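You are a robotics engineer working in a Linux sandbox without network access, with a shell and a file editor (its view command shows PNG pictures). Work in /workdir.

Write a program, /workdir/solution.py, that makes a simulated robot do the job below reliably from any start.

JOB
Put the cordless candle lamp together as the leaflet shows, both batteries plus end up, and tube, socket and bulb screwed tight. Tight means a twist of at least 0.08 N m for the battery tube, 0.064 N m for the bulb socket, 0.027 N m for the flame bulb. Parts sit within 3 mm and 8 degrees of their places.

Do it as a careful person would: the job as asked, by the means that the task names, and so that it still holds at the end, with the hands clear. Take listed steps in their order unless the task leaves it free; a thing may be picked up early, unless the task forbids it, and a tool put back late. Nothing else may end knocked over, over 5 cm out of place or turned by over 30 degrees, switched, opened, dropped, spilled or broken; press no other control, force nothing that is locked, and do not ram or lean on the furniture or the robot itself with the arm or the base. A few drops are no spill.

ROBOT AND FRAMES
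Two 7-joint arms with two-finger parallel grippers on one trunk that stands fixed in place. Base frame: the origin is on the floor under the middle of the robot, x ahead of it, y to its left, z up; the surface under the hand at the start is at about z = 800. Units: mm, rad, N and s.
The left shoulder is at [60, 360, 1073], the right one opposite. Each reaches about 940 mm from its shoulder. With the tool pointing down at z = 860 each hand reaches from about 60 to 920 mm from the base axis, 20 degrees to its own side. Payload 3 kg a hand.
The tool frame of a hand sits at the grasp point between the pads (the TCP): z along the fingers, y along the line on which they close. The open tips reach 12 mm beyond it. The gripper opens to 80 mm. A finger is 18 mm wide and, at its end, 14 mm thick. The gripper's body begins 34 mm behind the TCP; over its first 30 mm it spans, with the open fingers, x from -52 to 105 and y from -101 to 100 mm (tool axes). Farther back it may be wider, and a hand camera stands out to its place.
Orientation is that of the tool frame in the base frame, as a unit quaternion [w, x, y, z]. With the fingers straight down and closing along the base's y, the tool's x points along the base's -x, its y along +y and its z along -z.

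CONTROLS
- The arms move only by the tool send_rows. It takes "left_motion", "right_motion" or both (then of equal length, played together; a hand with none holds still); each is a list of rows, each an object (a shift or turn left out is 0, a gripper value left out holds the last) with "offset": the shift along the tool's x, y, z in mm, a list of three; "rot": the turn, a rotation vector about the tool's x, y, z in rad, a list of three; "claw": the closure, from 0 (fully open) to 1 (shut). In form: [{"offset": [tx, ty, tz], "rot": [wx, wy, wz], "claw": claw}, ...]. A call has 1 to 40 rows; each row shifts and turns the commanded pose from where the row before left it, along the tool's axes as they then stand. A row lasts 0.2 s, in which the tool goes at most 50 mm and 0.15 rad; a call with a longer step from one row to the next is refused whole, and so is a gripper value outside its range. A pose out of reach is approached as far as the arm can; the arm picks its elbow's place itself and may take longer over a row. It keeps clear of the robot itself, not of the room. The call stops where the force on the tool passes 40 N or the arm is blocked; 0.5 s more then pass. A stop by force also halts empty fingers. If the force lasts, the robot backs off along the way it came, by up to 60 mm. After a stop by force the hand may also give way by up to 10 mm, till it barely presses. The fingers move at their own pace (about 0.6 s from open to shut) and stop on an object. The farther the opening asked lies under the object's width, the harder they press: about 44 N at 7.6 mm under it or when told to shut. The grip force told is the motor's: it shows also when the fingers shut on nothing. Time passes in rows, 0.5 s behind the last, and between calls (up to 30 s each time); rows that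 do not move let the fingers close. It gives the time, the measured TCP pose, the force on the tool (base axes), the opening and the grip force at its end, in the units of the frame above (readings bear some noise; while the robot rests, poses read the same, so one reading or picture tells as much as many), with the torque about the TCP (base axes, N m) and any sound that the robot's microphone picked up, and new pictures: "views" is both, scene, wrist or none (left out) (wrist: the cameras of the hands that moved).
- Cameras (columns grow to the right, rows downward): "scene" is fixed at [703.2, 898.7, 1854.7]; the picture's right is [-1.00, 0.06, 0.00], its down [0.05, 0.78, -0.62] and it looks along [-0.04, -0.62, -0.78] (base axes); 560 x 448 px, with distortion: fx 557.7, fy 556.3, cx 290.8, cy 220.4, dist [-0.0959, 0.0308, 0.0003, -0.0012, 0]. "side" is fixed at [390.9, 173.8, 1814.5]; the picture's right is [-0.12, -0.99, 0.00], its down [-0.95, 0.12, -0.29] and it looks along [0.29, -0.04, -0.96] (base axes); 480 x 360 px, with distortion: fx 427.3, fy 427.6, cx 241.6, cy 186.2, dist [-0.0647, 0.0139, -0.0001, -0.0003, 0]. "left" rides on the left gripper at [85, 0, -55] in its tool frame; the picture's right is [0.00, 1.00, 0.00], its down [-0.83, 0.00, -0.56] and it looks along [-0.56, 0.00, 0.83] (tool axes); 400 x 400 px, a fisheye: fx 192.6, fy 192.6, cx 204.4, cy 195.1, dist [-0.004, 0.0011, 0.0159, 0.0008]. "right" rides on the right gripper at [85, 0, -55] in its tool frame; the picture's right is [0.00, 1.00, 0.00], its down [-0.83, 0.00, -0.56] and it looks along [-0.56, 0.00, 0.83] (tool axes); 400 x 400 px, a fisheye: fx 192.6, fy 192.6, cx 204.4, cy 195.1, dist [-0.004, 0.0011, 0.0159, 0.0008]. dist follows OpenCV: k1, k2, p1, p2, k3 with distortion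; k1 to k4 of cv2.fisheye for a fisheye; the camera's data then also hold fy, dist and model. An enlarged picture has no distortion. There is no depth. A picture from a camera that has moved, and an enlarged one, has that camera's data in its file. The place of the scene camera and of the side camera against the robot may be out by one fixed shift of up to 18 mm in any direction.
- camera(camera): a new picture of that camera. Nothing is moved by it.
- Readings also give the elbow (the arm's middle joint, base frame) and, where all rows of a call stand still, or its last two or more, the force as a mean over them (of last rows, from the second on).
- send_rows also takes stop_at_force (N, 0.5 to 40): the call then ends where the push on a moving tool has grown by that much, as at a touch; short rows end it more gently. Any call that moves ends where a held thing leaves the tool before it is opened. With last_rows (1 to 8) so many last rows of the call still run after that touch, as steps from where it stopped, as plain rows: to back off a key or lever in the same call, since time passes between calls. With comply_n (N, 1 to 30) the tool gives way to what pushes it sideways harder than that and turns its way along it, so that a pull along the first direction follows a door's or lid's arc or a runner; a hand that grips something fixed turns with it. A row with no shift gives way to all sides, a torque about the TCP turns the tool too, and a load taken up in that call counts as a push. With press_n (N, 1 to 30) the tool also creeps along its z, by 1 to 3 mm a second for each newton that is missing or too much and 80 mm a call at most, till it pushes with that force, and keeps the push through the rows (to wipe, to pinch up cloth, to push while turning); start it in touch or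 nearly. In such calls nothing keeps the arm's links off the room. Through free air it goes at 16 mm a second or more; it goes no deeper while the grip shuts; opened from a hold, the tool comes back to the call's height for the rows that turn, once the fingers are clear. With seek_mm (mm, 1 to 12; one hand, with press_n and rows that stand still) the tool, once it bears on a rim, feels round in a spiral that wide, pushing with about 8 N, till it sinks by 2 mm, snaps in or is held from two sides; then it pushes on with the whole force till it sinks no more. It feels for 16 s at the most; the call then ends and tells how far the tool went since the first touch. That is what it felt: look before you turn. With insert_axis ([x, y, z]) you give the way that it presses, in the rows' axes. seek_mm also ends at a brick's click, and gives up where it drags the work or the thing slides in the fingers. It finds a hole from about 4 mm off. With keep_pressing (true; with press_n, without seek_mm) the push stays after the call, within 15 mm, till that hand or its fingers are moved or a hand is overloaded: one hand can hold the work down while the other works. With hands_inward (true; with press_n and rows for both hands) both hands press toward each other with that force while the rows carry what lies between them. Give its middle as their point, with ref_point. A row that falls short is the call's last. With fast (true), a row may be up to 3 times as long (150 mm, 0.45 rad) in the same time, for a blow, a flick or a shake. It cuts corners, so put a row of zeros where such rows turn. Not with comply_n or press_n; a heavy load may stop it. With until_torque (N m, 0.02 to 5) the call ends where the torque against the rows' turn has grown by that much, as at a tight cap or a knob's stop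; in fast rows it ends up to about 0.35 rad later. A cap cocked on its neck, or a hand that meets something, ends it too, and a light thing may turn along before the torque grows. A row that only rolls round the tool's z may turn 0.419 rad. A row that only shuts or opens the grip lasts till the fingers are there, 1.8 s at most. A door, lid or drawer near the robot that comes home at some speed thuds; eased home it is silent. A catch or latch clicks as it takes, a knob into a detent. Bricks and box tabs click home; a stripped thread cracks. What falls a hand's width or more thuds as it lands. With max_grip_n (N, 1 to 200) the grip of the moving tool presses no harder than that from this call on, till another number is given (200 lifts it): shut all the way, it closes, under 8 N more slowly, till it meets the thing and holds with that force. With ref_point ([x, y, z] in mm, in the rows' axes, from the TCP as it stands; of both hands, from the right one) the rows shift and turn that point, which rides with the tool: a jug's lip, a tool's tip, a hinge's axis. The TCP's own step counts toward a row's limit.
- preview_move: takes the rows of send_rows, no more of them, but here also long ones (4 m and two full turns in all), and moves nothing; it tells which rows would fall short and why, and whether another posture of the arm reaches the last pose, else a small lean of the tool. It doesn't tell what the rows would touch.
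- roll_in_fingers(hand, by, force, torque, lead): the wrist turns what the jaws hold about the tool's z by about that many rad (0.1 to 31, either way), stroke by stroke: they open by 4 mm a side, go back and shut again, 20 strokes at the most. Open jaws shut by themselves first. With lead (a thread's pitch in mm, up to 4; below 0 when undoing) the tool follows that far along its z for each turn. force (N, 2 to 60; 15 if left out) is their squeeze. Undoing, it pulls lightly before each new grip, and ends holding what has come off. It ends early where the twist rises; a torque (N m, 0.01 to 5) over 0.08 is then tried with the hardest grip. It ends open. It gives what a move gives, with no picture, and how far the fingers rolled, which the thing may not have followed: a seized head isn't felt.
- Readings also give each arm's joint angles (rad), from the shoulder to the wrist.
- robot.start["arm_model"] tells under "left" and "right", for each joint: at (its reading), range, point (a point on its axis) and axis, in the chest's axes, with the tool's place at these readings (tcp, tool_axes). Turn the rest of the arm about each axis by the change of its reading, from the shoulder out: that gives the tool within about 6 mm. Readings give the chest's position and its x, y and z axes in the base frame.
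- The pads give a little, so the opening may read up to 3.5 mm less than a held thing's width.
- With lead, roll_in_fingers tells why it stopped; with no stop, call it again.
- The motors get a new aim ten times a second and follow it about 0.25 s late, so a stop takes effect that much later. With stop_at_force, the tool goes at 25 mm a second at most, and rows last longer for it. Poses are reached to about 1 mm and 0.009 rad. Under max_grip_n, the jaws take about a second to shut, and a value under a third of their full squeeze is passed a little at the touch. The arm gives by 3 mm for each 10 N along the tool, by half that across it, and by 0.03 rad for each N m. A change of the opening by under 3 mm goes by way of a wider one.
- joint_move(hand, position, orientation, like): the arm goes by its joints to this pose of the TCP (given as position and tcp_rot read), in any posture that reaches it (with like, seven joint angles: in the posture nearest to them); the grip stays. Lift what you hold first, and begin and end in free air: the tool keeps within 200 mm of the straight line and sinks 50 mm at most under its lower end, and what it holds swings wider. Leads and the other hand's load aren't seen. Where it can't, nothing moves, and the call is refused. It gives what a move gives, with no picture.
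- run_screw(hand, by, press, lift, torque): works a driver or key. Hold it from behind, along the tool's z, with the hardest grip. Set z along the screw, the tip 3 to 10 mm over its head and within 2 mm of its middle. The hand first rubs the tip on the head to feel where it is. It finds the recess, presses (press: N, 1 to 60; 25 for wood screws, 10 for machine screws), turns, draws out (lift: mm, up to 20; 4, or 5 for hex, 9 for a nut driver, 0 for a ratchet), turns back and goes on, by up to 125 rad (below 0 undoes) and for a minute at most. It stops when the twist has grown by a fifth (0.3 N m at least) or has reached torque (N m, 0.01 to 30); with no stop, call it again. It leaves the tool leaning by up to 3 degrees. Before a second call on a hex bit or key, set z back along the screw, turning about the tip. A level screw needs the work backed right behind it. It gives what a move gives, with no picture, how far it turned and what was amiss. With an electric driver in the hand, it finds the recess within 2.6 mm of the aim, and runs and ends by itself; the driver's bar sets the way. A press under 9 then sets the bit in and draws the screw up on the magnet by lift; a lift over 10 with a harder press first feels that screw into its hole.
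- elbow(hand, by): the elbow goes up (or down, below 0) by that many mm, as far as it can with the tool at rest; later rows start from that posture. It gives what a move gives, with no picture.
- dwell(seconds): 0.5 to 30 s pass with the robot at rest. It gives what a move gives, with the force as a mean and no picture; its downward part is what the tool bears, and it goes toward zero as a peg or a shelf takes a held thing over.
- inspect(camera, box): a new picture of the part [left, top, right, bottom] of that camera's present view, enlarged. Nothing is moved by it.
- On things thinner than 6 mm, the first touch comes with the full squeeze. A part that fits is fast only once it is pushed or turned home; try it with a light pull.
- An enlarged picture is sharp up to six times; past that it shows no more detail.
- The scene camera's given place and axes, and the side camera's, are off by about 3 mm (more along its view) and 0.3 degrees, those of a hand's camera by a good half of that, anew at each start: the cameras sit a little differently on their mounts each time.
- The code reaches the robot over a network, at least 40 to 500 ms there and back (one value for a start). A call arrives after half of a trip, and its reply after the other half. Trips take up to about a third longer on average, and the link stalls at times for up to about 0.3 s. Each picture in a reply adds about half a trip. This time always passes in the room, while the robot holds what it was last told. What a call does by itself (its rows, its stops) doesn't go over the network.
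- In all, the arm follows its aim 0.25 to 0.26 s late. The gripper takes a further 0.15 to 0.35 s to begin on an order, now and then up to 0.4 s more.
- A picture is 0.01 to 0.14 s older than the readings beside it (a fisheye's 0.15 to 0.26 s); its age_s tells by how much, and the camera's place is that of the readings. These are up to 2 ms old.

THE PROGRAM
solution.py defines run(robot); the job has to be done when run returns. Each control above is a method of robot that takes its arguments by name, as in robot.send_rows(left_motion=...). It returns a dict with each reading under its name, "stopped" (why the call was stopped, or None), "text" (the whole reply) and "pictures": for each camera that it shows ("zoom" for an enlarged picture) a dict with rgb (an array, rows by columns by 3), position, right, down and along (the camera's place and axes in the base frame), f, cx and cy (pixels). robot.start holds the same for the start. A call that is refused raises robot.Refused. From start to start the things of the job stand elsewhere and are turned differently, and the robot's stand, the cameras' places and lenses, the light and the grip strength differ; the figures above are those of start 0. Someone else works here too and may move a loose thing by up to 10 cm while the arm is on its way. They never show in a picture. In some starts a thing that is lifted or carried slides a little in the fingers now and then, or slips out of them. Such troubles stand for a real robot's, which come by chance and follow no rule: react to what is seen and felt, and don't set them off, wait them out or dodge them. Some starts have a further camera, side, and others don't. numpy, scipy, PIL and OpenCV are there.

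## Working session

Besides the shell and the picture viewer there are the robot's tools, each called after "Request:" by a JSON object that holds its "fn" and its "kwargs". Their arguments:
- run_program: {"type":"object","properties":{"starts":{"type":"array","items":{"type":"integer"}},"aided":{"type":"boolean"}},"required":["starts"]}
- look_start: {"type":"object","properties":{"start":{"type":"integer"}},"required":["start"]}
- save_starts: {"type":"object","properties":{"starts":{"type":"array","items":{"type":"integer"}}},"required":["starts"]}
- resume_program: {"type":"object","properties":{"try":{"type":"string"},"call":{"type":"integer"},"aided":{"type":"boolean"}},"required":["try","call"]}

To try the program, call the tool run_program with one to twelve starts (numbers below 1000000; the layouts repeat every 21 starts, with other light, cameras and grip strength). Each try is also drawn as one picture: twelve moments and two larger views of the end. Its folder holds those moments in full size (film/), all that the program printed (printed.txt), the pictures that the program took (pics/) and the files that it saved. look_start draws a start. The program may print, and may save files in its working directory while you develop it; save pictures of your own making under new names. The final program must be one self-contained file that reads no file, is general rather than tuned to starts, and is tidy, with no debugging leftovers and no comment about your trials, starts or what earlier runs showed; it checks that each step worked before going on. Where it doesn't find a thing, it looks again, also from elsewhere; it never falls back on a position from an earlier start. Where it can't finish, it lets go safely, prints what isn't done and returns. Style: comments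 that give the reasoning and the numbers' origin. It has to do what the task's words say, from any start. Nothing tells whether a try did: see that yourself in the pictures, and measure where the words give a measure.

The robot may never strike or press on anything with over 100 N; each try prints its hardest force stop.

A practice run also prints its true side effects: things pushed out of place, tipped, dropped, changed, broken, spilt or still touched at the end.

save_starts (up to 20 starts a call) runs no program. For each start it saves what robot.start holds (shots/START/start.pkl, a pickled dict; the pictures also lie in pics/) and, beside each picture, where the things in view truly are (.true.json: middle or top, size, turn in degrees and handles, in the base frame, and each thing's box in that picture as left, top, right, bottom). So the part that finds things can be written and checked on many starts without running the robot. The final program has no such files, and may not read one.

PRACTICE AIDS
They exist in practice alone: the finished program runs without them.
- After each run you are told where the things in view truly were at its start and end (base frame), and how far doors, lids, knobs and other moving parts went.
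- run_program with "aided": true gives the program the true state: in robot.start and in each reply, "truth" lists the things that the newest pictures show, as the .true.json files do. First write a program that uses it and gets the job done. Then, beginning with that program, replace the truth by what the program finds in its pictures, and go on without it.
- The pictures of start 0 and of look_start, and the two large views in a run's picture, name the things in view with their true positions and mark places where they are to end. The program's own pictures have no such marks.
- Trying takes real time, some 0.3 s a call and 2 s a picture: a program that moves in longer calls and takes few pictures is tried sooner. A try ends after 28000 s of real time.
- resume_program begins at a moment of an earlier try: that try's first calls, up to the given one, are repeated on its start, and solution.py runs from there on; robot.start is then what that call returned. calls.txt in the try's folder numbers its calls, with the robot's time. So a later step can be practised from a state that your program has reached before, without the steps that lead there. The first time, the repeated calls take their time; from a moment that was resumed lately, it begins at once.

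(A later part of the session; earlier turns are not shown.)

```bash
cd /workdir; cp tmp/final_v5.py solution.py; cat src/0_head.py src/1_vision.py
```

```text
"""Put the cordless candle lamp together in the order of its leaflet.

The hand cameras find the parts on the sideboard. Each part is gripped, measured in the
fingers, set on the lamp by touch, screwed tight where it has a thread, and then looked at.
All lengths are in mm, angles in rad, forces in N and torques in N m.
"""
import itertools
from contextlib import suppress
from dataclasses import dataclass, replace
from functools import cache, cached_property

import cv2
import numpy as np
from scipy.spatial.transform import Rotation

TABLE = 800.0                      # height of the sideboard's top, from the task
UP = np.array([0.0, 0.0, 1.0])


class Trouble(Exception):
    """A step did not work out; the text says what was seen or felt."""


def unit(vector):
    return vector / np.maximum(np.linalg.norm(vector, axis=-1, keepdims=True), 1e-9)


def turn(rotation_vector):
    return Rotation.from_rotvec(rotation_vector).as_matrix()


def heading(angle):
    return np.stack([np.cos(angle), np.sin(angle), 0.0 * angle], -1)


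def spokes(angles, sides):
    return np.stack([np.cos(angles), np.sin(angles)], -1) @ sides


def square_to(vectors, axes):
    """The unit vectors along what is left of these vectors without their share along the axes."""
    return unit(vectors - axes * np.sum(vectors * axes, -1, keepdims=True))


def grid(*axes):
    """All combinations of the given values, one to a row."""
    return np.stack(np.meshgrid(*axes, indexing="ij"), -1).reshape(-1, len(axes))


def span(reach, step):
    """Values from -reach to reach, zero among them, at most a step apart."""
    count = int(np.ceil(reach / step))
    return np.linspace(-reach, reach, 2 * count + 1)


# ---------------------------------------------------------------------------------------------
# The parts
# ---------------------------------------------------------------------------------------------

# Colours are bits, so that a surface can allow several. Upright metal mirrors the blue top and
# the room, which takes it anywhere between brass, olive and grey.
BLUE, CYAN, GREY, BRASS, WOOD, AMBER, GREEN, RED = (1 << bit for bit in range(8))
METAL = BRASS | GREY | GREEN
GOLD = BRASS | GREEN               # the fringe of a highlight on brass
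HOLLY = GREEN | RED | CYAN         # leaves, berries, and dark leaves against the top
ANY = 255


@dataclass(frozen=True)
class Kind:
    """A part's shape: all of them are round about one axis. Heights count from its lower end."""
    name: str
    outline: tuple          # (height, radius, colour of the stretch that ends here), bottom to top
    rims: tuple             # (height, radius) of the circles that show as sharp edges
    bore: float             # radius of the opening in its upper end
    mark: tuple             # (colour, height) of the patch by which it is spotted
    grip: float             # height at which the pads' middle takes it
    leeway: float = 0.0     # they can take it this much lower when it lies on its side
    slope: float = 0.0      # of its axis when it does, from the outline

    @property
    def height(self):
        return self.outline[-1][0]

    @property
    def widest(self):
        return max(point[1] for point in self.outline)

    @property
    def width(self):
        return 2 * self.radius(self.grip)

    def radius(self, height):
        heights, radii, _ = zip(*self.outline)
        return np.interp(height, heights, radii, left=0.0, right=0.0)


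# The sizes were measured on enlarged side views of the parts.
FOOT = Kind("foot",
            ((0, 47, METAL), (4, 47, METAL), (7, 43, GOLD), (16, 16, GOLD), (22, 12.5, GOLD),
             (27, 17, GOLD), (30, 17, GOLD), (30.1, 3.7, GOLD), (40, 3.7, GOLD)),
            ((4, 47), (30, 17), (40, 3.7)), 0.0, (BRASS, 10), 28.5)
TUBE = Kind("battery tube",
            ((0, 16, METAL), (13.9, 16, METAL), (14, 16, BRASS), (14.1, 9.5, BRASS), (120, 9.5, GREY)),
            ((0, 16), (14, 16), (120, 9.3), (120, 8)), 8.0, (BRASS, 14), 107, 80, -0.06)
BATTERY = Kind("battery",
               ((0, 6.3, CYAN), (1, 7.1, CYAN), (36, 7.1, CYAN), (48, 7.1, GREY), (48.9, 6.1, GREY), (49, 2.5, GREY),
                (50, 2.5, GREY)),
               ((1, 7.1), (36, 7.1), (48, 7.1), (50, 2.5)), 0.0, (CYAN, 16), 43, 34)
SLEEVE = Kind("candle sleeve",
              ((0, 12.5, RED), (96, 12.5, RED)),
              ((0, 12.5), (96, 12.5), (96, 10.5)), 10.5, (RED, 48), 84, 72)
RING = Kind("holly ring",
            ((0, 26, HOLLY), (14.6, 26, HOLLY)),
            ((14.6, 26), (14.6, 13.45), (0, 13.45)), 13.45, (GREEN, 11), 10.5, 6.4)
SOCKET = Kind("bulb socket",
              ((0, 13, METAL), (18, 13, METAL), (22, 9, BRASS)),
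              ((0, 10.5), (0, 13), (18, 13), (22, 9), (22, 5.5)), 5.5, (BRASS, 20), 11)
BULB = Kind("flame bulb",
            ((0, 2.2, METAL), (3, 4.5, METAL), (12.5, 4.6, GREY), (20, 8.5, AMBER), (27, 10.5, AMBER),
             (34, 10, AMBER), (43, 7, AMBER), (52, 3.3, AMBER), (59, 0.4, AMBER)),
            ((3, 4.5), (12.5, 4.6)), 0.0, (AMBER, 32), 26.5)


@dataclass(frozen=True)
class Step:
    """A step of the leaflet. Heights are those of the part's lower end over the table."""
    kind: Kind
    seat: float             # in the finished lamp
    meets: float = 0.0      # level with the top of what is built so far
    enters: float = 0.0     # below this it has found its way on or in
    tight: float = 0.0      # the twist that the task asks for, if it has a thread


# The heights follow from the parts' sizes and from how deep they go into each other.
STEPS = (Step(FOOT, 0), Step(TUBE, 30, 40, 37, 0.08), Step(BATTERY, 48, 150, 143), Step(BATTERY, 98, 150, 143),
         Step(SLEEVE, 44, 150, 143), Step(RING, 44, 150, 134), Step(SOCKET, 143, 150, 148, 0.064),
         Step(BULB, 154.5, 165, 162.5, 0.027))


@cache
def built(count):
    """The lamp after so many steps, as one shape: at each height, that of the widest part."""
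    if count == 1:
        return FOOT
    steps = STEPS[:count]
    levels = sorted({step.seat + point[0] for step in steps for point in step.kind.outline})
    outline = []
    for low, high in zip(levels, levels[1:]):
        middle = (low + high) / 2
        outer = max(steps, key=lambda step: step.kind.radius(middle - step.seat))
        colour = next(point[2] for point in outer.kind.outline if outer.seat + point[0] > middle)
        ledge = colour | (outline[-1][2] if outline else 0)
        outline += [(height, outer.kind.radius(height - outer.seat), tint)
                    for height, tint in ((low + 0.01, ledge), (high - 0.01, colour))]
    rims = [(step.seat + height, radius) for step in steps for height, radius in step.kind.rims]
    return replace(FOOT, name="lamp", outline=tuple(outline), rims=tuple(rims), bore=outer.kind.bore)


@dataclass(frozen=True, eq=False)
class Part:
    """A part in some pose: the middle of its lower end, and its axis toward the upper end."""
    kind: Kind
    base: np.ndarray
    axis: np.ndarray

    def at(self, height):
        return self.base + np.multiply.outer(height, self.axis)

    @property
    def middle(self):
        return self.at(self.kind.height / 2)

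    @property
    def upright(self):
        return self.axis[2] > 0.98

    @property
    def on_end(self):
        return abs(self.axis[2]) > 0.98

    @property
    def bearing(self):
        return np.arctan2(self.axis[1], self.axis[0])

    def shifted(self, shift):
        return replace(self, base=self.base + shift)

    def swung(self, rotation_vector, pivot):
        swing = turn(rotation_vector)
        return Part(self.kind, pivot + swing @ (self.base - pivot), swing @ self.axis)

    def carried(self, position, rotation):
        """The same part, given in a tool's frame, in the frame in which the tool has this pose."""
        return Part(self.kind, position + rotation @ self.base, rotation @ self.axis)

    def seen_from(self, position, rotation):
        return Part(self.kind, (self.base - position) @ rotation, self.axis @ rotation)

    def sides(self, toward):
        """Two unit vectors square to the axis and to each other, the first facing `toward`."""
        first = square_to(toward, self.axis)
        return np.array([first, np.cross(self.axis, first)])

    @cached_property
    def any_sides(self):
        return self.sides(np.eye(3)[np.abs(self.axis).argmin()])

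    def circle(self, height, radius, count=20):
        return self.at(height) + radius * spokes(np.arange(count) * 2 * np.pi / count, self.any_sides)

    @cached_property
    def skin(self):
        """Points on the surface, about 9 mm apart: closer than the thinnest piece of a hand."""
        heights = np.union1d([point[0] for point in self.kind.outline], np.arange(0, self.kind.height, 9.0))
        return np.vstack([self.circle(height, radius, max(8, int(0.7 * radius)))
                          for height, radius in zip(heights, self.kind.radius(heights))])

    def contains(self, points, margin=0.0):
        height = (points - self.base) @ self.axis
        radius = self.kind.radius(height)
        return (radius > 0) & (np.linalg.norm(points - self.at(height), axis=-1) < radius + margin)

    def blocks(self, points):
        """Whether these points lie well within the part's wall, not in its bore."""
        off_axis = np.linalg.norm(np.cross(points - self.base, self.axis), axis=-1)
        return self.contains(points, -0.3) & (off_axis > self.kind.bore + 0.3 * (self.kind.bore > 0))


def standing(kind, x, y, height=0.0):
    return Part(kind, np.array([x, y, TABLE + height]), UP)


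def lying(kind, x, y, bearing, dip=0.0):
    """A part on its side, with its middle over a place and its upper end toward a bearing. With a dip,
    that end is tipped down so much more."""
    run, rise = np.cos(kind.slope - dip) * heading(bearing), np.sin(kind.slope - dip)
    height = max(radius * np.linalg.norm(run) - along * rise for along, radius, _ in kind.outline)
    return Part(kind, np.array([x, y, TABLE + height]) - kind.height / 2 * run, run + rise * UP)


def at_rest(part):
    """How a part settles that is let go of on the table, perhaps tipped on an edge."""
    x, y = part.middle[:2]
    return standing(part.kind, x, y) if part.axis[2] > 0.9 else lying(part.kind, x, y, part.bearing)


def socket_rests(x, y):
    """The socket can stand on either end, or lie level or tipped by 7 degrees toward its top."""
    ways = [(0.0, np.pi / 2), *grid(np.arange(10) * np.pi / 5, [0.0, np.radians(7)])]
    return [standing(SOCKET, x, y), *(lying(SOCKET, x, y, *way) for way in ways)]



# ---------------------------------------------------------------------------------------------
# Pictures
# ---------------------------------------------------------------------------------------------

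CAMERA_PLACE = np.array([85.0, 0.0, -55.0])     # in the tool frame, from the task
CAMERA_AXES = unit(np.array([[0.0, 1.0, 0.0], [-0.8268, 0.0, -0.5625], [-0.5625, 0.0, 0.8268]]))

# Each colour is a short line in the plane (log red/green, log blue/green), with a width. The
# plane's origin is the sideboard's blue, which takes out the camera's cast and the light; the
# lines were read off pixels of the parts themselves.
HUES = ((BLUE, (-0.03, 0.02), (0.03, -0.03), 0.07), (CYAN, (-0.30, 0.06), (-0.80, 0.15), 0.10),
        (GREY, (0.15, -0.17), (0.28, -0.38), 0.07), (BRASS, (0.36, -0.62), (0.50, -1.25), 0.06),
        (WOOD, (0.47, -0.58), (0.52, -0.64), 0.05), (AMBER, (0.57, -0.90), (0.62, -1.40), 0.05),
        (GREEN, (-0.30, -0.80), (-0.10, -0.50), 0.13), (GREEN, (-0.25, -0.75), (0.10, -0.70), 0.10),
        (RED, (1.20, -0.25), (2.40, -0.25), 0.25))
HUE_STEP, HUE_LIMIT = 0.02, 2.6


def hue_chart():
    """The colour of each cell of that plane: the nearest line's, counted in its widths."""
    steps = span(HUE_LIMIT, HUE_STEP)
    cells = grid(steps, steps)
    distances = []
    for _, start, end, width in HUES:
        along = np.subtract(end, start)
        share = np.clip((cells - start) @ along / (along @ along), 0, 1)
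        distances.append(np.linalg.norm(cells - start - np.outer(share, along), axis=1) / width)
    chart = np.array([hue[0] for hue in HUES], np.uint8)[np.argmin(distances, 0)]
    return np.where(np.min(distances, 0) < 3, chart, 0).astype(np.uint8).reshape(len(steps), -1)


HUE_CHART = hue_chart()


def table_colour(picture):
    """The median of the clearly blue pixels; the sideboard is the only large blue thing."""
    pixels = picture["rgb"].reshape(-1, 3) + 4.0
    blue = pixels[(pixels[:, 2] > 1.3 * pixels[:, 0]) & (pixels[:, 2] > 30)]
    if len(blue) < 0.03 * len(pixels):
        raise Trouble("the sideboard is not in view")
    return np.median(blue, axis=0)


class View:
    """A picture of a hand's camera, with the pose that the tool had when it was taken."""

    def __init__(self, picture, opening, offset=np.zeros(3), mount_error=np.zeros(3), balance=None):
        self.picture = picture
        self.rgb = picture["rgb"].astype(np.float32)
        self.size = np.array(self.rgb.shape[1::-1])
        self.axes = np.array([picture["right"], picture["down"], picture["along"]], float)
        # The given place is the tool's pose with the nominal mount, but for a steady offset from
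        # the arm's own readings; so it tells that pose too.
        self.tool_rotation = Rotation.from_matrix(self.axes.T @ CAMERA_AXES).as_matrix()
        self.tool_position = picture["position"] + offset - self.tool_rotation @ CAMERA_PLACE
        self.eye = self.tool_position + self.tool_rotation @ (CAMERA_PLACE + mount_error)
        self.centre = np.array([picture["cx"], picture["cy"]]) - 0.5    # pixels count from their middles here
        self.focal = np.array([picture["f"], picture.get("fy", picture["f"])])
        self.lens = picture["dist"] if picture.get("model") == "fisheye" else None
        self.open = self.past_hand(opening)
        self.colours = None if balance is None else self.classify(balance)
        self.slopes = {}

    def bent(self, angle):
        """How far from the centre, in focal lengths, a ray at this angle to the axis lands."""
        if self.lens is None:
            return np.tan(np.minimum(angle, 1.5))
        return angle * (1 + sum(k * np.minimum(angle, 1.3) ** (2 * n + 2) for n, k in enumerate(self.lens)))

    def project(self, points):
        local = (points - self.eye) @ self.axes.T
        off = np.maximum(np.hypot(local[..., 0], local[..., 1]), 1e-9)
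        scale = self.bent(np.arctan2(off, local[..., 2])) / off
        return self.centre + self.focal * local[..., :2] * scale[..., None]

    def on_level(self, pixels, z):
        """Where the rays of these pixels meet the level plane at height z."""
        flat = (pixels - self.centre) / self.focal
        angles = np.linspace(0, 1.4, 600)
        angle = np.interp(np.linalg.norm(flat, axis=-1, keepdims=True), self.bent(angles), angles)
        rays = np.concatenate([unit(flat) * np.sin(angle), np.cos(angle)], -1) @ self.axes
        return self.eye + rays * (z - self.eye[2]) / np.minimum(rays[..., 2:], -1e-3)

    def pixel_size(self, point):
        pair = self.project(np.array([point, point + self.axes[0]]))
        return 1 / np.linalg.norm(pair[1] - pair[0])

    def read(self, image, points):
        """The pixels of an image of this view at these points in space, 0 outside it."""
        pixels = np.round(self.project(points)).astype(int)
        inside = ((pixels >= 0) & (pixels < self.size)).all(-1)
        pixels = np.clip(pixels, 0, self.size - 1)
        return image[pixels[..., 1], pixels[..., 0]] * inside

    def fill(self, image, points, value):
        """Paint the convex outline of some points."""
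        pixels = np.clip(self.project(points), -4000, 4000)
        cv2.fillConvexPoly(image, cv2.convexHull(np.round(16 * pixels).astype(np.int32)), int(value), shift=4)

    def paint(self, image, part, value=None, swell=0.0):
        """Paint a part stretch by stretch, far end first, in its colours or with one value."""
        outline = part.kind.outline
        eye_height = (self.eye - part.base) @ part.axis
        stretches = sorted(zip(outline, outline[1:]), key=lambda ends: -abs(ends[0][0] + ends[1][0] - 2 * eye_height))
        for low, high in stretches:
            ends = np.vstack([part.circle(height, radius + swell) for height, radius, _ in (low, high)])
            self.fill(image, ends, high[2] if value is None else value)
        if value is None and part.kind.bore and not 0 < eye_height < part.kind.height:
            self.fill(image, part.circle(np.clip(eye_height, 0, part.kind.height), part.kind.bore), ANY)

    def past_hand(self, opening):
        """The mask of the pixels that show the room, not the hand or the lens's black rim."""
        mask = np.ones(self.rgb.shape[:2], np.uint8)
        palm = [(22, 22, y, y + 20, -35, -35) for y in range(-110, 110, 20)]
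        for box in [*finger_boxes(opening), *palm]:
            corners = grid(box[:2], box[2:4], box[4:])
            if box in palm:
                corners = np.vstack([corners, corners + (0, 0, -45)])
            self.fill(mask, self.tool_position + corners @ self.tool_rotation.T, 0)
        if self.lens is not None:
            mask[cv2.blur(self.rgb.max(2), (3, 3)) < 8] = 0
        return cv2.erode(mask, np.ones((3, 3), np.uint8))

    def hide(self, parts):
        """Leave out the pixels that these parts cover."""
        for part in parts:
            self.paint(self.open, part, 0, swell=1.5)

    def classify(self, balance):
        logs = np.log((cv2.GaussianBlur(self.rgb, (0, 0), 0.6) + 4) / balance)
        cells = np.clip((logs - logs[..., 1:2] + HUE_LIMIT) / HUE_STEP + 0.5, 0, len(HUE_CHART) - 1).astype(int)
        return HUE_CHART[cells[..., 0], cells[..., 2]]

    def edge_strength(self, points, directions, blur):
        """From 0 to 1, how clear an edge runs along these directions at the points (any number
        of sets of them). A step of 12 grey levels counts half, so faint edges have their say."""
        blur = round(max(blur, 1.0), 1)
        if blur not in self.slopes:
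            smooth = cv2.GaussianBlur(self.rgb, (0, 0), blur)
            across, down = (cv2.Sobel(smooth, cv2.CV_32F, x, 1 - x, scale=2.5 * blur / 8) for x in (1, 0))
            self.slopes[blur] = np.dstack([(across ** 2).mean(2), (across * down).mean(2), (down ** 2).mean(2)])
        pixels = self.project(points).astype(np.float32)
        middle = points[len(points) // 2]
        x, y = unit(self.project(middle + 0.1 * directions) - self.project(middle)).T
        xx, xy, yy = np.moveaxis(cv2.remap(self.slopes[blur], pixels, None, cv2.INTER_LINEAR), -1, 0)
        crossing = np.maximum(xx * y * y - 2 * xy * x * y + yy * x * x, 0)
        step = np.maximum(np.sqrt(crossing) - np.sqrt(np.maximum(xx + yy - crossing, 0)), 0)
        return step / (step + 12)


def edges_of(part, view, others=()):
    """Points and directions of the rims and flanks that the view sees of a part."""
    points, directions = [], []
    to_eye = view.eye - part.base
    eye_height, sides = to_eye @ part.axis, part.sides(to_eye)
    eye_distance = max(np.linalg.norm(view.eye - part.at(eye_height)), 1e-3)
    for height, radius in part.kind.rims:
        angles = np.linspace(0, 2 * np.pi, int(np.clip(4 * radius, 16, 90)), endpoint=False)
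        points.append(part.at(height) + radius * spokes(angles, sides))
        directions.append(spokes(angles + np.pi / 2, sides))
    # The line of sight grazes each stretch at some angle round the axis. Between the stretches the
    # contour runs round the part, which is all there is of it when the bulb is seen end on.
    levels, radii, _ = np.transpose(part.kind.outline)
    slopes = np.diff(radii) / np.diff(levels)
    grazing = np.arccos(np.clip((radii[1:] + slopes * (eye_height - levels[1:])) / eye_distance, -1, 1))
    for n, side in itertools.product(range(len(slopes)), (-1, 1)):
        heights, spoke = np.arange(levels[n] + 1, levels[n + 1], 2.0), spokes(side * grazing[n], sides)
        if np.sin(grazing[n]) > 0.3:
            points.append(part.at(heights) + np.outer(part.kind.radius(heights), spoke))
            directions.append(np.tile(unit(part.axis + slopes[n] * spoke), (len(heights), 1)))
        if n and part.kind is BULB:
            angles = side * np.arange(*np.sort(grazing[n - 1:n + 1]), 1.5 / radii[n])[1:]
            points.append(part.at(levels[n]) + radii[n] * spokes(angles, sides))
            directions.append(spokes(angles + np.pi / 2, sides))
    points, directions = np.vstack(points), np.vstack(directions)
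    sight_lines = points + np.multiply.outer(np.geomspace(0.7, 150, 70), unit(view.eye - points))
    seen = view.read(view.open, points) > 0
    for body in (part, *others):
        seen &= ~body.blocks(sight_lines).any(0)
    return points[seen], directions[seen]


def align(view, edges, reach, finest=0.2, doubt=0.003):
    """Fit a model to the picture's edges by searching grids that get ever finer.

    edges(values) gives the model's points and directions, and how each value moves the points.
    Each value is searched as far as its reach; a little doubt for each mm keeps those near zero
    that the picture does not tell. Returns the values and the mean edge strength.
    """
    reach = np.array(reach, float)
    values = np.zeros(len(reach))
    while True:
        points, directions, motions = edges(values)
        if len(points) < 12:
            return values, 0.0
        step = max(reach.max() / (12 if len(reach) < 3 else 6), finest / 2)
        trials = grid(*(span(one, step) for one in reach))
        blur = max(0.8 * step, finest) / view.pixel_size(points.mean(0))
        scores = view.edge_strength(points + np.tensordot(trials, motions, 1), directions, blur).mean(1)
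        best = np.argmax(scores - doubt * np.linalg.norm(values + trials, axis=1))
        values = values + trials[best]
        if step <= finest / 2:
            return values, scores[best]
        reach = np.minimum(reach, 2 * step)


def fit(view, part, shifts, reach, swing=None, others=(), above=-np.inf):
    """Shift a part along some directions till its edges above some z fit best. With swing, as
    (axis, height of the pivot on the part, greatest angle), it is turned as well."""
    normal, height, angle = swing or (UP, 0.0, 0.0)
    lever = max(height, part.kind.widest)       # turns the angle into mm at the lower end

    def moved(values):
        return part.swung(normal * values[-1] / lever, part.at(height)).shifted(values[:-1] @ shifts)

    def edges(values):
        trial = moved(values if swing else np.append(values, 0.0))
        points, along = edges_of(trial, view, others)
        points, along = points[points[:, 2] > above], along[points[:, 2] > above]
        swinging = [np.cross(normal, points - trial.at(height)) / lever] if swing else []
        return points, along, np.array([*sliding(points, shifts), *swinging])

    values, strength = align(view, edges, [reach] * len(shifts) + [angle * lever] * bool(swing))
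    return moved(values if swing else np.append(values, 0.0)), strength


def sliding(points, directions):
    return np.array([np.tile(direction, (len(points), 1)) for direction in directions])


def cap_strength(view, battery):
    """How clearly the rim and the nub of a battery's plus end show; it has 1 mm of play in the tube."""
    angles = np.arange(24) * np.pi / 12
    points = np.vstack([battery.at(height) + radius * heading(angles) for height, radius in battery.kind.rims[-2:]])
    along = np.tile(heading(angles + np.pi / 2), (2, 1))
    return align(view, lambda shift: (points + shift, along, sliding(points, np.eye(3))), (1.5, 1.5, 2))[1]


def by_berries(ring, views):
    """The ring, turned over if the views show that its berries are at the other end. They cover an
    eighth of their side; the other side is bare. Views from about edge on have no say."""
    vote = 0.0
    for view in views:
        facing = unit(view.eye - ring.middle) @ ring.axis
        side = np.vstack([ring.circle(RING.height * (facing > 0), radius, 90) for radius in (17, 19, 21, 23)])
        if abs(facing) > 0.3 and view.read(view.open, side).mean() > 0.5:
            vote += facing * (view.read(view.colours == RED, side).mean() - 0.04)
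    return ring if vote >= 0 else Part(RING, ring.at(RING.height), -ring.axis)


def find_mount_error(view):
    """How far the camera sits from its nominal place, from the pads of the fully open hand.

    The lines are the pad's sharp borders in the tool frame, as the mean of many cameras has them.
    """
    lines = np.array([[(8.3, 50.1, -4.5), (8.3, 50.1, 6)], [(8.3, 41.5, 9.9), (8.3, 48.5, 9.9)],
                      [(7, 48.4, -6), (-7, 48.4, -6)], [(-8.3, 41.5, -6), (-8.3, 47, -6)],
                      [(-8.3, 40, -5), (-8.3, 40, -1)]])
    lines = np.vstack([lines, lines * (1, -1, 1)]) @ view.tool_rotation.T
    points = view.tool_position + np.linspace(lines[:, 0], lines[:, 1], 8).reshape(-1, 3)
    directions = np.tile(unit(lines[:, 1] - lines[:, 0]), (8, 1))
    axes = view.tool_rotation.T
    return align(view, lambda error: (points - error @ axes, directions, -sliding(points, axes)), (6, 6, 6), 0.1, 0.0)


def likeness(part, view):
    """How well the picture's colours bear a part out, and how much of it the view could show.

    The first is the share of its outline that has the right colour (a geometric mean, so that
    each of its colours has to be there), less the share of a 3 mm band around it that has the
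    part's mark too: a patch of something larger is not the part.
    """
    ends = [part.circle(height, part.kind.widest + 3, 8) for height in (0, part.kind.height)]
    corners = view.project(np.vstack(ends))
    low, high = np.clip([corners.min(0) - 2, corners.max(0) + 3], 0, view.size).astype(int)
    shown = view.read(view.open, part.skin).mean()
    if shown < 0.15 or (high - low).min() < 3:
        return 0.0, 0.0
    window = np.s_[low[1]:high[1], low[0]:high[0]]
    canvas = np.zeros_like(view.open)
    view.paint(canvas, part)
    expected, colours, seen = canvas[window], view.colours[window], view.open[window] > 0
    width = 2 * int(np.clip(3 / view.pixel_size(part.middle), 2, 12)) + 1
    band = (cv2.dilate(expected, np.ones((width, width), np.uint8)) > 0) & (expected == 0) & seen
    hits, weights = [0.01], [1e-9]
    for colour in set(np.unique(expected[seen])) - {0, ANY}:
        patch = colours[(expected == colour) & seen]
        hits.append(max(np.mean(patch & colour > 0), 0.01))
        weights.append(np.sqrt(len(patch)))
    spill = np.mean(colours[band] == part.kind.mark[0]) if band.any() else 0.0
    return np.exp(np.average(np.log(hits), weights=weights)) - spill, shown


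def patches(view, colour, z):
    """Middles and areas of the picture's patches of one colour, taken to lie at height z."""
    mask = ((view.colours == colour) & (view.open > 0)).astype(np.uint8)
    mask = cv2.morphologyEx(mask, cv2.MORPH_CLOSE, np.ones((3, 3), np.uint8))
    _, _, stats, middles = cv2.connectedComponentsWithStats(mask)
    for pixels, middle in zip(stats[1:, cv2.CC_STAT_AREA], middles[1:]):
        if pixels >= 6:
            point = view.on_level(middle, z)
            yield point, pixels * view.pixel_size(point) ** 2
```

```bash
cd /workdir; cat src/2_room.py src/3_hand.py
```

```text
# ---------------------------------------------------------------------------------------------
# What stands where
# ---------------------------------------------------------------------------------------------

CELL = 2.0                                      # of the map of the table
MAP_X, MAP_Y = np.arange(400, 1150, CELL), np.arange(-800, 900, CELL)    # more than the arms reach
LEAFLET_WIDTH, LEAFLET_DEPTH = 420.0, 195.0     # an A3 sheet on an easel, measured
LEAFLET_PROFILE = ((0, 130, 145, LEAFLET_DEPTH), (3, 267, 267, 30))      # depth against height
BLOCK_HEIGHT = 20.0
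OTHER_HEIGHT = 100.0                            # allowed for things of unknown shape
SPOTTED = 0.35                                  # least likeness of a part that counts as seen


class Room:
    """The sideboard's top and the things on it that have to stay as they are."""

    def __init__(self, views):
        self.cells = grid(MAP_X, MAP_Y, [TABLE]).reshape(len(MAP_X), len(MAP_Y), 3)
        seen = np.any([view.read(view.open, self.cells) for view in views], 0)
        blue = self.coloured(views, BLUE, 0) > 0
        top = max(self.regions(blue, 10), key=np.sum, default=None)
        if top is None:
            raise Trouble("the sideboard's top is not in view")
        rows, columns = top.sum(1), top.sum(0)
        self.front, self.back = MAP_X[rows > 0.15 * rows.max()][[0, -1]]
        self.right, self.left = MAP_Y[columns > 0.15 * columns.max()][[0, -1]]
        self.leaflet = self.find_leaflet(seen * (2.0 * blue - 1))
        self.points = self.leaflet_points()
        self.boxes = []
        # What else hides the top from all sides over more than 50 mm is the foot, told by its
        # brass, or the wooden block, or some other thing.
        covered = seen & ~blue & self.holds(self.cells, 4)
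        brass, wood = self.coloured(views, BRASS, 10), self.coloured(views, WOOD, BLOCK_HEIGHT)
        for region in self.regions(covered, 50):
            if brass[region].mean() < 0.4:
                outline = cv2.minAreaRect(self.cells[region][:, :2].astype(np.float32))
                self.add_box(outline, BLOCK_HEIGHT if wood[region].mean() > 0.4 else OTHER_HEIGHT)

    def coloured(self, views, colour, height):
        """For each cell, the share of the views with it in sight that show this colour there."""
        points = self.cells + height * UP
        votes = sum(view.read(view.open * (view.colours == colour), points).astype(float) for view in views)
        return votes / np.maximum(sum(view.read(view.open, points) for view in views), 1)

    @staticmethod
    def regions(mask, least_width):
        disc = cv2.getStructuringElement(cv2.MORPH_ELLIPSE, (int(least_width / CELL) | 1,) * 2)
        count, labels = cv2.connectedComponents(cv2.morphologyEx(mask.astype(np.uint8), cv2.MORPH_OPEN, disc))
        return [labels == label for label in range(1, count)]

    def find_leaflet(self, blueness):
        """The middle of the sheet's lower edge and the level direction in which it leans away.

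        That edge is a line of the sheet's width with bare top before it and beyond its ends. The right
        end has the say, since the sheet hides some of the top beyond its left end from the lookouts.
        """
        offsets = span(LEAFLET_WIDTH / 2 + 30, CELL)
        offsets = grid(offsets, offsets).reshape(len(offsets), -1, 2)
        best = (0.6, None)
        for angle in span(0.8, 0.02):
            away = heading(angle)
            depth, leftward = offsets @ away[:2], offsets @ (-away[1], away[0])
            outside = np.abs(leftward) - LEAFLET_WIDTH / 2
            before = (depth < 0) & (depth > -12) & (outside < 0)
            behind = (depth > 0) & (depth < 12) & (outside < 0)
            beyond = ((depth > 0) & (depth < 12) & (outside > 0) & (outside < 24)) * np.where(leftward < 0, 4, 1)
            pattern = 0.4 * before / before.sum() - 0.4 * behind / behind.sum() + 0.2 * beyond / beyond.sum()
            scores = cv2.filter2D(blueness, -1, pattern) * (self.cells[..., 0] < self.back - 100)
            if scores.max() > best[0]:
                best = (scores.max(), (self.cells.reshape(-1, 3)[scores.argmax()], away))
        return best[1]

    def leaflet_points(self):
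        if self.leaflet is None:
            return np.zeros((0, 3))
        middle, away = self.leaflet
        depth, along, height = grid(np.arange(0, LEAFLET_DEPTH, 6), span(LEAFLET_WIDTH / 2 + 3, 14), [0]).T
        height = np.interp(depth, *LEAFLET_PROFILE)
        ends = np.abs(along) > LEAFLET_WIDTH / 2
        sheet = middle + np.outer(depth, away) + np.outer(along, np.cross(UP, away)) + np.outer(height, UP)
        flanks = (sheet[ends] - np.multiply.outer(np.arange(14, 270, 14), UP)[:, None]).reshape(-1, 3)
        return np.vstack([sheet, flanks[flanks[:, 2] > TABLE]])

    def add_box(self, outline, height):
        (x, y), size, degrees = outline
        middle, half, axes = np.array([x, y, TABLE]), np.add(size, 2) / 2, turn(np.radians(degrees) * UP)
        local = grid(span(half[0], 10), span(half[1], 10), np.arange(height, 0, -14))
        outer = (np.abs(local[:, :2]) > half - 1).any(1) | (local[:, 2] == height)
        self.points = np.vstack([self.points, middle + local[outer] @ axes.T])
        self.boxes.append((middle, half, axes))

    def holds(self, points, margin=0.0):
        """Whether these points lie over the bare top, with a margin to its edges and to what
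        stands on it. Behind the leaflet does not count."""
        x, y = points[..., 0], points[..., 1]
        inside = np.min([x - self.front, self.back - x, y - self.right, self.left - y], 0) > margin
        if self.leaflet is not None:
            middle, away = self.leaflet
            beside = np.abs((points - middle) @ np.cross(UP, away)) - LEAFLET_WIDTH / 2
            inside &= np.maximum(beside, (middle - points) @ away) > margin
        for middle, half, axes in self.boxes:
            inside &= (np.abs((points - middle) @ axes[:, :2]) - half).max(-1) > margin
        return inside

    def hide_leaflet(self, view):
        """Leave out the sheet's pixels: its drawings have the colours of the parts."""
        if self.leaflet is not None:
            middle, away = self.leaflet
            top = LEAFLET_PROFILE[0][1] * away + LEAFLET_PROFILE[1][1] * UP
            mesh = grid(span(LEAFLET_WIDTH / 2, 21), np.linspace(0, 1, 9))
            corners = (middle + mesh @ np.array([np.cross(UP, away), top])).reshape(-1, 9, 3)
            for row, column in itertools.product(range(len(corners) - 1), range(8)):
                view.fill(view.open, corners[row:row + 2, column:column + 2].reshape(-1, 3), 0)


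def backing(part, views):
    """The part's likeness over the views, each counting by how much of it they could show."""
    scores, shown = np.transpose([likeness(part, view) for view in views])
    return scores @ shown / max(shown.sum(), 0.6)


def best_backed(pairs):
    """Of some pairs of a score and a part, that with the highest score."""
    return max(pairs, key=lambda pair: pair[0], default=(0.0, None))


def settle(part, views):
    """Move a guess about on the table till the views back it best."""
    score = backing(part, views)
    for step in (6.0, 3.0, 1.5):
        for _ in range(4):
            trials = [part.shifted(step * heading(quarter * np.pi / 2)) for quarter in range(4)]
            if not part.upright:
                trials += [part.swung(way * step / part.kind.height * UP, part.middle) for way in (-1.5, 1.5)]
            scores = [backing(trial, views) for trial in trials]
            if max(scores) <= score:
                break
            score, part = max(scores), trials[np.argmax(scores)]
    return score, part


def apart(one, other):
    """Whether two parts could both be where they are thought to be: the axis of each is clear of the other.
    No more than 8 mm are asked, since a wide part may lean on its neighbour."""
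    def within(inner, outer):
        axis = inner.at(np.linspace(1, inner.kind.height - 1, 9))
        return outer.contains(axis, min(inner.kind.radius(5), 8)).any()

    return not (within(one, other) or within(other, one))


def spot(models, views, room, others):
    """The best backed pose, with its score, for a part that is none of the others. The models are
    the ways in which it may stand or lie; each is put with its mark on every patch of that colour."""
    kind = models[0].kind
    colour, height = kind.mark
    places = []
    for view in views:
        for point, area in patches(view, colour, models[0].at(height)[2]):
            if area > 0.25 * kind.widest ** 2 and room.holds(point, -10):
                if all(np.linalg.norm(point - place) > 5 for place in places):
                    places.append(point)

    def possible(part):     # what shows beyond the front edge is on the floor
        return part.middle[0] > room.front - 3 and all(apart(part, other) for other in others)

    guesses = filter(possible, (model.shifted(place - model.at(height)) for place in places for model in models))
    guesses = sorted(guesses, key=lambda guess: -backing(guess, views))
    found = [settle(guess, views) for guess in guesses[:3 if len(models) == 1 else 6]]
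    return best_backed((score, part) for score, part in found if possible(part))


def find(kind, views, room, others):
    """A part of this kind, or None. One that has slipped out of the fingers may have toppled, so it is also
    tried lying, if under two thirds of its outline bear it out standing. How the socket rests, and which
    side of a flat ring is up, shows only from close by; till then they are taken to stand."""
    options = [spot([standing(kind, 0, 0)], views, room, others)]
    if options[0][0] < 0.65:
        options.append(spot([lying(kind, 0, 0, angle) for angle in np.arange(16) * np.pi / 8], views, room, others))
    score, part = best_backed(options)
    if score < SPOTTED:
        return None
    if kind is RING and not part.upright:
        return by_berries(part, views)
    return standing(kind, *part.middle[:2]) if kind is SOCKET else part


# ---------------------------------------------------------------------------------------------
# The hand's shape and the arm's reach
# ---------------------------------------------------------------------------------------------
# A pose is six numbers: the TCP, the tool's lean from straight down as a level rotation vector,
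# and its yaw. The yaw is not wrapped, so it also tells which way round the wrist is wound.

PAD = 3.0           # the grooves in the pads cross this far beyond the TCP
FULL_OPEN = 80.0
# As (x, x, y, y, z, z) in the tool frame, from the task and side views of a hand: the palm, the
# box on its back, the camera, the camera's bracket, the wrist and the lug on the wrist.
HAND_BOXES = ((-21, 21, -103, 103, -130, -34), (-54, -21, -19, 19, -86, -43), (74, 111, -24, 24, -86, -48),
              (21, 80, -24, 24, -102, -68), (-45, 45, -45, 45, -300, -103), (-62, 0, -92, 0, -160, -110))
UPPER_ARM, FOREARM = 326.6, 392.8       # from the joints' places in the arm model
WRIST_DROP, WRIST_OFFSET = 207.0, 88.0
FOREARM_KINK = 0.21                     # between the forearm's joint axis and its line
FOREARM_RADIUS, FOREARM_BULGE = 60.0, 78.0      # the wrist's housing stands out to one side
WIND = (-1.75, 3.3)                     # the last joint's range, less a third of a rad at each end


def finger_boxes(opening):
    """Tip and shank of both fingers, in the same form."""
    inner = opening / 2
    return [(-x, x, *sorted((side * (inner + near), side * (inner + far))), back, front)
            for side in (-1, 1) for x, near, far, back, front in ((10, 0, 15, -7, 12), (13, 8, 27, -36, -7))]


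def rotation_of(poses):
    poses = np.asarray(poses)
    return turn(poses[..., [3, 4, 5]] * (1, 1, 0)) @ turn(poses[..., [3, 4, 5]] * UP) * (-1, 1, -1)


def poses_for(point, local, yaws, tilts):
    """Poses with these yaws, tilted about the tool's y, that put a point of the tool on `point`."""
    yaws, tilts = np.broadcast_arrays(yaws, tilts)
    poses = np.stack([0 * yaws, 0 * yaws, 0 * yaws, tilts * np.sin(yaws), -tilts * np.cos(yaws), yaws], -1)
    poses[..., :3] = point - rotation_of(poses) @ local
    return poses


def by_ends(held):
    return abs(held.axis[1]) > 0.95


def tilt_of(held, like=None):
    """The tilt of the tool with which a part in the fingers stands upright, or lies like another."""
    tilt = 0.0 if by_ends(held) else np.arctan2(-held.axis[0], -held.axis[2])
    return tilt if like is None else tilt - np.sign(tilt) * np.arccos(like.axis[2])


def shifted(poses, shifts):
    return poses + shifts @ np.eye(3, 6)


def raised(poses, by):
    return shifted(poses, np.multiply.outer(by, UP))


def between(start, end, pace):
    """Poses from one to another; pace(gone, left) gives the length of each step. The steps also
    keep under the 0.15 rad that a row may turn."""
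    length = max(np.linalg.norm(end[:3] - start[:3]), 1e-6)
    angle = np.linalg.norm(end[3:5] - start[3:5]) + abs(end[5] - start[5])
    longest = 0.135 * length / max(angle, 1e-9)
    gone = [0.0]
    while gone[-1] < length:
        gone.append(min(gone[-1] + min(pace(gone[-1], length - gone[-1]), longest), length))
    return start + np.outer(np.array(gone[1:]) / length, end - start)


def line(start, end):
    """A straight way that starts gently and ends in short rows, which are met more exactly."""
    return between(start, end, lambda gone, left: min(45, 8 + gone, 1 + 0.6 * left))


class Reach:
    """What poses an arm can take, by a plain model with the elbow up."""

    def __init__(self, shoulder, sign):
        self.shoulder = shoulder
        self.sign = sign        # the arms mirror each other: +1 right, -1 left

    def wrist(self, poses):
        tool = rotation_of(poses)[..., 2]
        flange = poses[..., :3] - WRIST_DROP * tool
        return flange - WRIST_OFFSET * square_to(flange - self.shoulder, tool)

    def spare(self, poses):
        """How much farther the arm could stretch."""
        return UPPER_ARM + FOREARM - np.linalg.norm(self.wrist(poses) - self.shoulder, axis=-1)

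    def forearm(self, poses):
        """Unit vectors along the forearm and square to it, downward."""
        line = self.wrist(poses) - self.shoulder
        length = np.linalg.norm(line, axis=-1, keepdims=True)
        cosine = (length ** 2 + FOREARM ** 2 - UPPER_ARM ** 2) / (2 * length * FOREARM)
        dip = np.arccos(np.clip(cosine, -1, 1)) + FOREARM_KINK
        along = np.cos(dip) * line / length + np.sin(dip) * square_to(-UP, line / length)
        return along, square_to(-line, along)

    def wind(self, poses):
        """How far the last joint is wound; screwing a part on lowers the yaw."""
        outward = square_to(self.forearm(poses)[0], rotation_of(poses)[..., 2])
        outward = np.einsum("...i,...ij->...j", outward, turn(poses[..., 3:] * (1, 1, 0)))
        return self.sign * (poses[..., 5] - np.arctan2(outward[..., 1], outward[..., 0]))

    def allows(self, poses, spare=4.0):
        """Also keeps the tool below the forearm's line or well beside it: the wrist bends little
        upward, and has to spin to get past that line."""
        along, below = self.forearm(poses)
        tool = rotation_of(poses)[..., 2]
        bend, swing = np.sum(tool * below, -1), np.abs(np.sum(tool * np.cross(along, below), -1))
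        wind = self.wind(poses)
        return ((self.spare(poses) > spare) & ((bend > 0.06) | ((swing > 0.35) & (bend > -0.1)))
                & (wind > WIND[0] - 0.05) & (wind < WIND[1] + 0.05))

    def pulled_in(self, poses, spare=4.0):
        """The same poses, but drawn toward the shoulder where they are out of reach."""
        for _ in range(3):
            inward = unit((self.shoulder - poses[..., :3]) * (1, 1, 0))
            poses = shifted(poses, inward * np.maximum(spare - self.spare(poses), 0)[..., None])
        return poses

    def bearing(self, point):
        return np.arctan2(point[1] - self.shoulder[1], point[0] - self.shoulder[0])

    def yaws(self, point, step=0.17):
        """The yaws that the hand can take over a point, from one end of its wind to the other."""
        return self.bearing(point) + self.sign * np.linspace(*WIND, int(np.ptp(WIND) / step) + 1)

    def yaws_along(self, part, skew=0.0):
        """Those yaws with which the fingers close across a lying part, or so much askew of that."""
        yaws = part.bearing + np.unique(grid(np.pi * np.arange(-3, 4), [-skew, skew]).sum(1).round(6))
        usable = self.yaws(part.base)
        return yaws[(yaws > usable.min()) & (yaws < usable.max())]

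    def clearance(self, poses, opening, points, room, held=None):
        """For each pose, the least distance of the hand, the forearm and a held part from these
        points, from the wall and, but for the fingers, from the table."""
        poses = np.atleast_2d(poses)
        rotations, wrists = rotation_of(poses), self.wrist(poses)
        corners = np.vstack([grid(box[:2], box[2:4], box[4:]) for box in HAND_BOXES])
        corners = poses[:, None, :3] + corners @ rotations.transpose(0, 2, 1)
        bulges = unit(np.cross(self.forearm(poses)[0], rotations[..., 2]))
        offsets = (points - wrists[:, None]).astype(np.float32)
        for way, ends in ((bulges, (0, FOREARM_BULGE)), (square_to(self.shoulder - wrists, bulges), (0, 300))):
            offsets -= np.clip(np.einsum("kni,ki->kn", offsets, way), *ends)[..., None] * way[:, None]
        forearm = np.minimum(np.linalg.norm(offsets, axis=-1).min(1, initial=np.inf),
                             wrists[:, 2] + FOREARM_BULGE * np.minimum(bulges[:, 2], 0) - TABLE)
        return np.min([room.back - corners[..., 0].max(1), corners[..., 2].min(1) - TABLE,
                       forearm - FOREARM_RADIUS, hand_gaps(poses, opening, points, held)], 0)


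def hand_gaps(poses, opening, points, held=None):
    """For each pose, the least distance of these points from the hand and what it holds."""
    offsets = points - poses[:, None, :3]
    near = (np.linalg.norm(offsets, axis=-1) < 280).any(0)
    local = (offsets[:, near] @ rotation_of(poses)).astype(np.float32)
    gaps = []
    for box in np.array([*HAND_BOXES, *finger_boxes(opening)], np.float32):
        outside = np.maximum(np.maximum(box[::2] - local, local - box[1::2]), 0)
        gaps.append(np.sqrt(np.einsum("kni,kni->kn", outside, outside)))
    if held is not None:
        height = (local - held.base) @ held.axis
        beside = np.linalg.norm(local - held.at(height), axis=-1) - held.kind.widest
        gaps.append(np.hypot(np.maximum(beside, 0), np.maximum(np.maximum(-height, height - held.kind.height), 0)))
    return np.min(gaps, axis=(0, 2), initial=100.0)


def lowest_point(pose, held):
    """How far the hand, with what it holds, reaches below the TCP."""
    points = [grid(box[:2], box[2:4], box[4:]) for box in (*HAND_BOXES, *finger_boxes(FULL_OPEN))]
    return -(np.vstack(points if held is None else [*points, held.skin]) @ rotation_of(pose)[2]).min()


class Arm:
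    """One arm: its moves, its grip and its camera."""

    def __init__(self, robot, side):
        self.robot, self.side = robot, side
        start = robot.start
        shoulder = np.array(start["arm_model"][side]["point"][0]) @ start["chest axes"] + start["chest position"]
        self.reach = Reach(shoulder, 1 if side == "right" else -1)
        self.held = None            # the part in the fingers, in the tool frame
        self.shunned = []           # grips that have failed
        self.take_readings(start)
        self.aim = self.pose        # rows add to the commanded pose, which is not told
        self.lens = start["pictures"][side]
        self.offset = self.pose[:3] - View(self.lens, self.opening).tool_position
        self.mount_error = self.balance = None

    def take_readings(self, reply):
        w, x, y, z = reply[f"{self.side}_tcp_rot"]
        rotation = Rotation.from_quat([x, y, z, w]).as_matrix()
        lean = unit(np.cross(-UP, rotation[:, 2])) * np.arccos(np.clip(-rotation[2, 2], -1, 1))
        across = turn(-lean) @ rotation[:, 1]
        self.pose = np.array([*reply[f"{self.side}_position"], *lean[:2], np.arctan2(-across[0], across[1])])
        joints = reply[f"{self.side}_joint angles"]
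        self.pose[5] -= 2 * np.pi * np.round(self.reach.sign * (joints[6] + self.reach.wind(self.pose)) / (2 * np.pi))
        self.drift = abs(joints[2])     # the upper arm's roll, zero with the elbow up
        self.opening = reply[f"{self.side}_grip_width"]
        self.force = np.linalg.norm(reply[f"{self.side}_force"])

    def rows_to(self, poses):
        poses = np.vstack([self.aim, poses])
        rotations = rotation_of(poses)
        shifts = np.einsum("ni,nij->nj", np.diff(poses[:, :3], axis=0), rotations[:-1])
        turns = Rotation.from_matrix(rotations[:-1].transpose(0, 2, 1) @ rotations[1:]).as_rotvec()
        return [{"offset": shift.tolist(), "rot": rot.tolist()} for shift, rot in zip(shifts, turns)]

    def send(self, rows, **options):
        reply = self.robot.send_rows(**{f"{self.side}_motion": rows}, **options)
        self.take_readings(reply)
        if self.held is not None and self.opening < 0.3 * self.held.kind.width:
            name, self.held, self.aim = self.held.kind.name, None, self.pose
            raise Trouble(f"the {name} left the fingers")
        return reply

    def can_follow(self, poses):
        """Ask the robot itself. A third of the poses tell as much as all."""
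        poses = poses[::-1][::max(3, len(poses) // 39 + 1)][::-1]
        reply = self.robot.preview_move(**{f"{self.side}_motion": self.rows_to(poses)})
        return "row" not in str(reply.get(f"{self.side} hand would fall short"))

    def follow(self, poses, opening=None, **options):
        """Go through these poses, a row each. Returns the last reply."""
        for first in range(0, len(poses), 39):
            chunk = poses[first:first + 39]
            last = first + 39 >= len(poses)
            rows = self.rows_to(chunk) + [{}] * last
            if opening is not None:
                rows[0]["claw"] = 1 - opening / FULL_OPEN
            reply = self.send(rows, **{name: value for name, value in options.items() if last or name != "views"})
            if reply["stopped"] or "press_n" in options:
                self.aim = self.pose
                break
            # A pose is met to about 1 mm. Within that, the reading and the sum of the rows are
            # both fair guesses of the commanded pose; beyond it, only the reading is.
            miss = self.pose - chunk[-1]
            astray = np.linalg.norm(miss[:3]) > 3 or np.abs(miss[3:]).max() > 0.015
            self.aim = chunk[-1] + miss * last * (1.0 if astray else 0.4)
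        return reply

    def go(self, poses, **options):
        """Follow a way through free air, and make sure of its end. The heaviest part weighs 4 N."""
        goal, sinking = poses[-1], poses[0][2] < self.aim[2]
        for _ in range(3):
            reply = self.follow(poses, **options)
            if reply["stopped"] or self.force > 8 or (sinking and "leant on" in reply["text"]):
                raise Trouble(f"the {self.side} arm met something")
            miss = self.pose - goal
            if np.linalg.norm(miss[:3]) < 3 and np.abs(miss[3:]).max() < 0.015:
                return reply
            if np.linalg.norm(miss[:3]) > 25:
                break
            poses = line(self.aim, goal)
        raise Trouble(f"the {self.side} arm fell {np.linalg.norm(miss[:3]):.0f} mm short")

    def move(self, goal, **options):
        return self.go(line(self.aim, goal), **options)

    def take_posture(self, joints):
        """Change to the posture nearest to these joint angles, with the tool ending where it is."""
        x, y, z, w = Rotation.from_matrix(rotation_of(self.pose)).as_quat().tolist()
        with suppress(self.robot.Refused):
            self.take_readings(self.robot.joint_move(hand=self.side, position=self.pose[:3].tolist(),
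                                                     orientation=[w, x, y, z], like=joints))
            self.aim = self.pose

    def roll(self, yaw, pace=0.41, press=None, torque=None):
        """Turn the upright tool about its z, which rows may do by 0.419 rad. Tells whether the
        torque grew by so much."""
        count = max(int(np.ceil(abs(self.aim[5] - yaw) / pace)), 1)
        rows = [{"rot": [0, 0, (self.aim[5] - yaw) / count]}] * count
        if press is None:
            reply = self.send([{"offset": [0, 0, self.aim[2] - self.pose[2]]}, *rows, {}])
        else:
            reply = self.send(rows + [{}], press_n=press, until_torque=torque)
        # A press leaves the commanded pose deeper than the real one, by 0.6 mm for each N.
        self.aim = self.pose if reply["stopped"] else raised(self.pose, -0.6 * (press or 0))
        return "torque" in (reply["stopped"] or "")

    def feel(self, goal, pace, force):
        """Go straight at `pace` mm a row till the push grows by `force`; tells if it did."""
        return bool(self.follow(between(self.aim, goal, lambda gone, left: pace), stop_at_force=force)["stopped"])

    def seek(self, direction):
        """Feel for an opening within 3 mm, pushing along a direction in the tool frame."""
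        self.send([{}] * 2, press_n=6, seek_mm=3, insert_axis=direction.tolist())
        self.aim = self.pose

    def caught(self):
        """Try the held part with a light pull. If its thread has caught, the lamp comes along with its
        4 N or more, and is let down again."""
        low = self.pose
        self.move(raised(low, 6.0))
        if self.force < 3:
            return False
        self.move(raised(low, 1.0))
        return True

    def shut(self, force):
        self.send([{"claw": 1.0}], max_grip_n=force)

    def open(self, opening):
        self.held = None
        self.send([{"claw": 1 - min(opening, FULL_OPEN) / FULL_OPEN}], max_grip_n=200)

    def holding(self, pose=None):
        """The held part in the base frame."""
        pose = self.pose if pose is None else pose
        return self.held.carried(pose[:3], rotation_of(pose))

    def calibrate(self, picture):
        error, strength = find_mount_error(View(picture, self.opening))
        if strength < 0.6:
            raise Trouble(f"the {self.side} camera does not show its fingers")
        self.mount_error, self.balance = error, table_colour(picture)

    def view(self, picture):
        return View(picture, self.opening, self.offset, self.mount_error, self.balance)

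    def zoom(self, box):
        return self.view(self.robot.inspect(camera=self.side, box=box)["pictures"]["zoom"])

    def look_at(self, points, margin=10.0):
        """An enlarged picture with these points in it, and a margin in mm around them."""
        rotation = rotation_of(self.pose)
        right, down, along = CAMERA_AXES @ rotation.T
        place = self.pose[:3] + rotation @ CAMERA_PLACE
        wide = View({**self.lens, "position": place, "right": right, "down": down, "along": along}, self.opening)
        pixels = wide.project(points)
        side = np.ptp(pixels, axis=0).max() + 2 * margin / wide.pixel_size(points.mean(0))
        side = np.clip(side, wide.size[0] / 6, 0.6 * wide.size[0])      # sharp up to six times
        corner = np.clip((pixels.min(0) + pixels.max(0) - side) / 2, 0, wide.size - side)
        return self.zoom([int(value) for value in (*corner, *(corner + side))])
```

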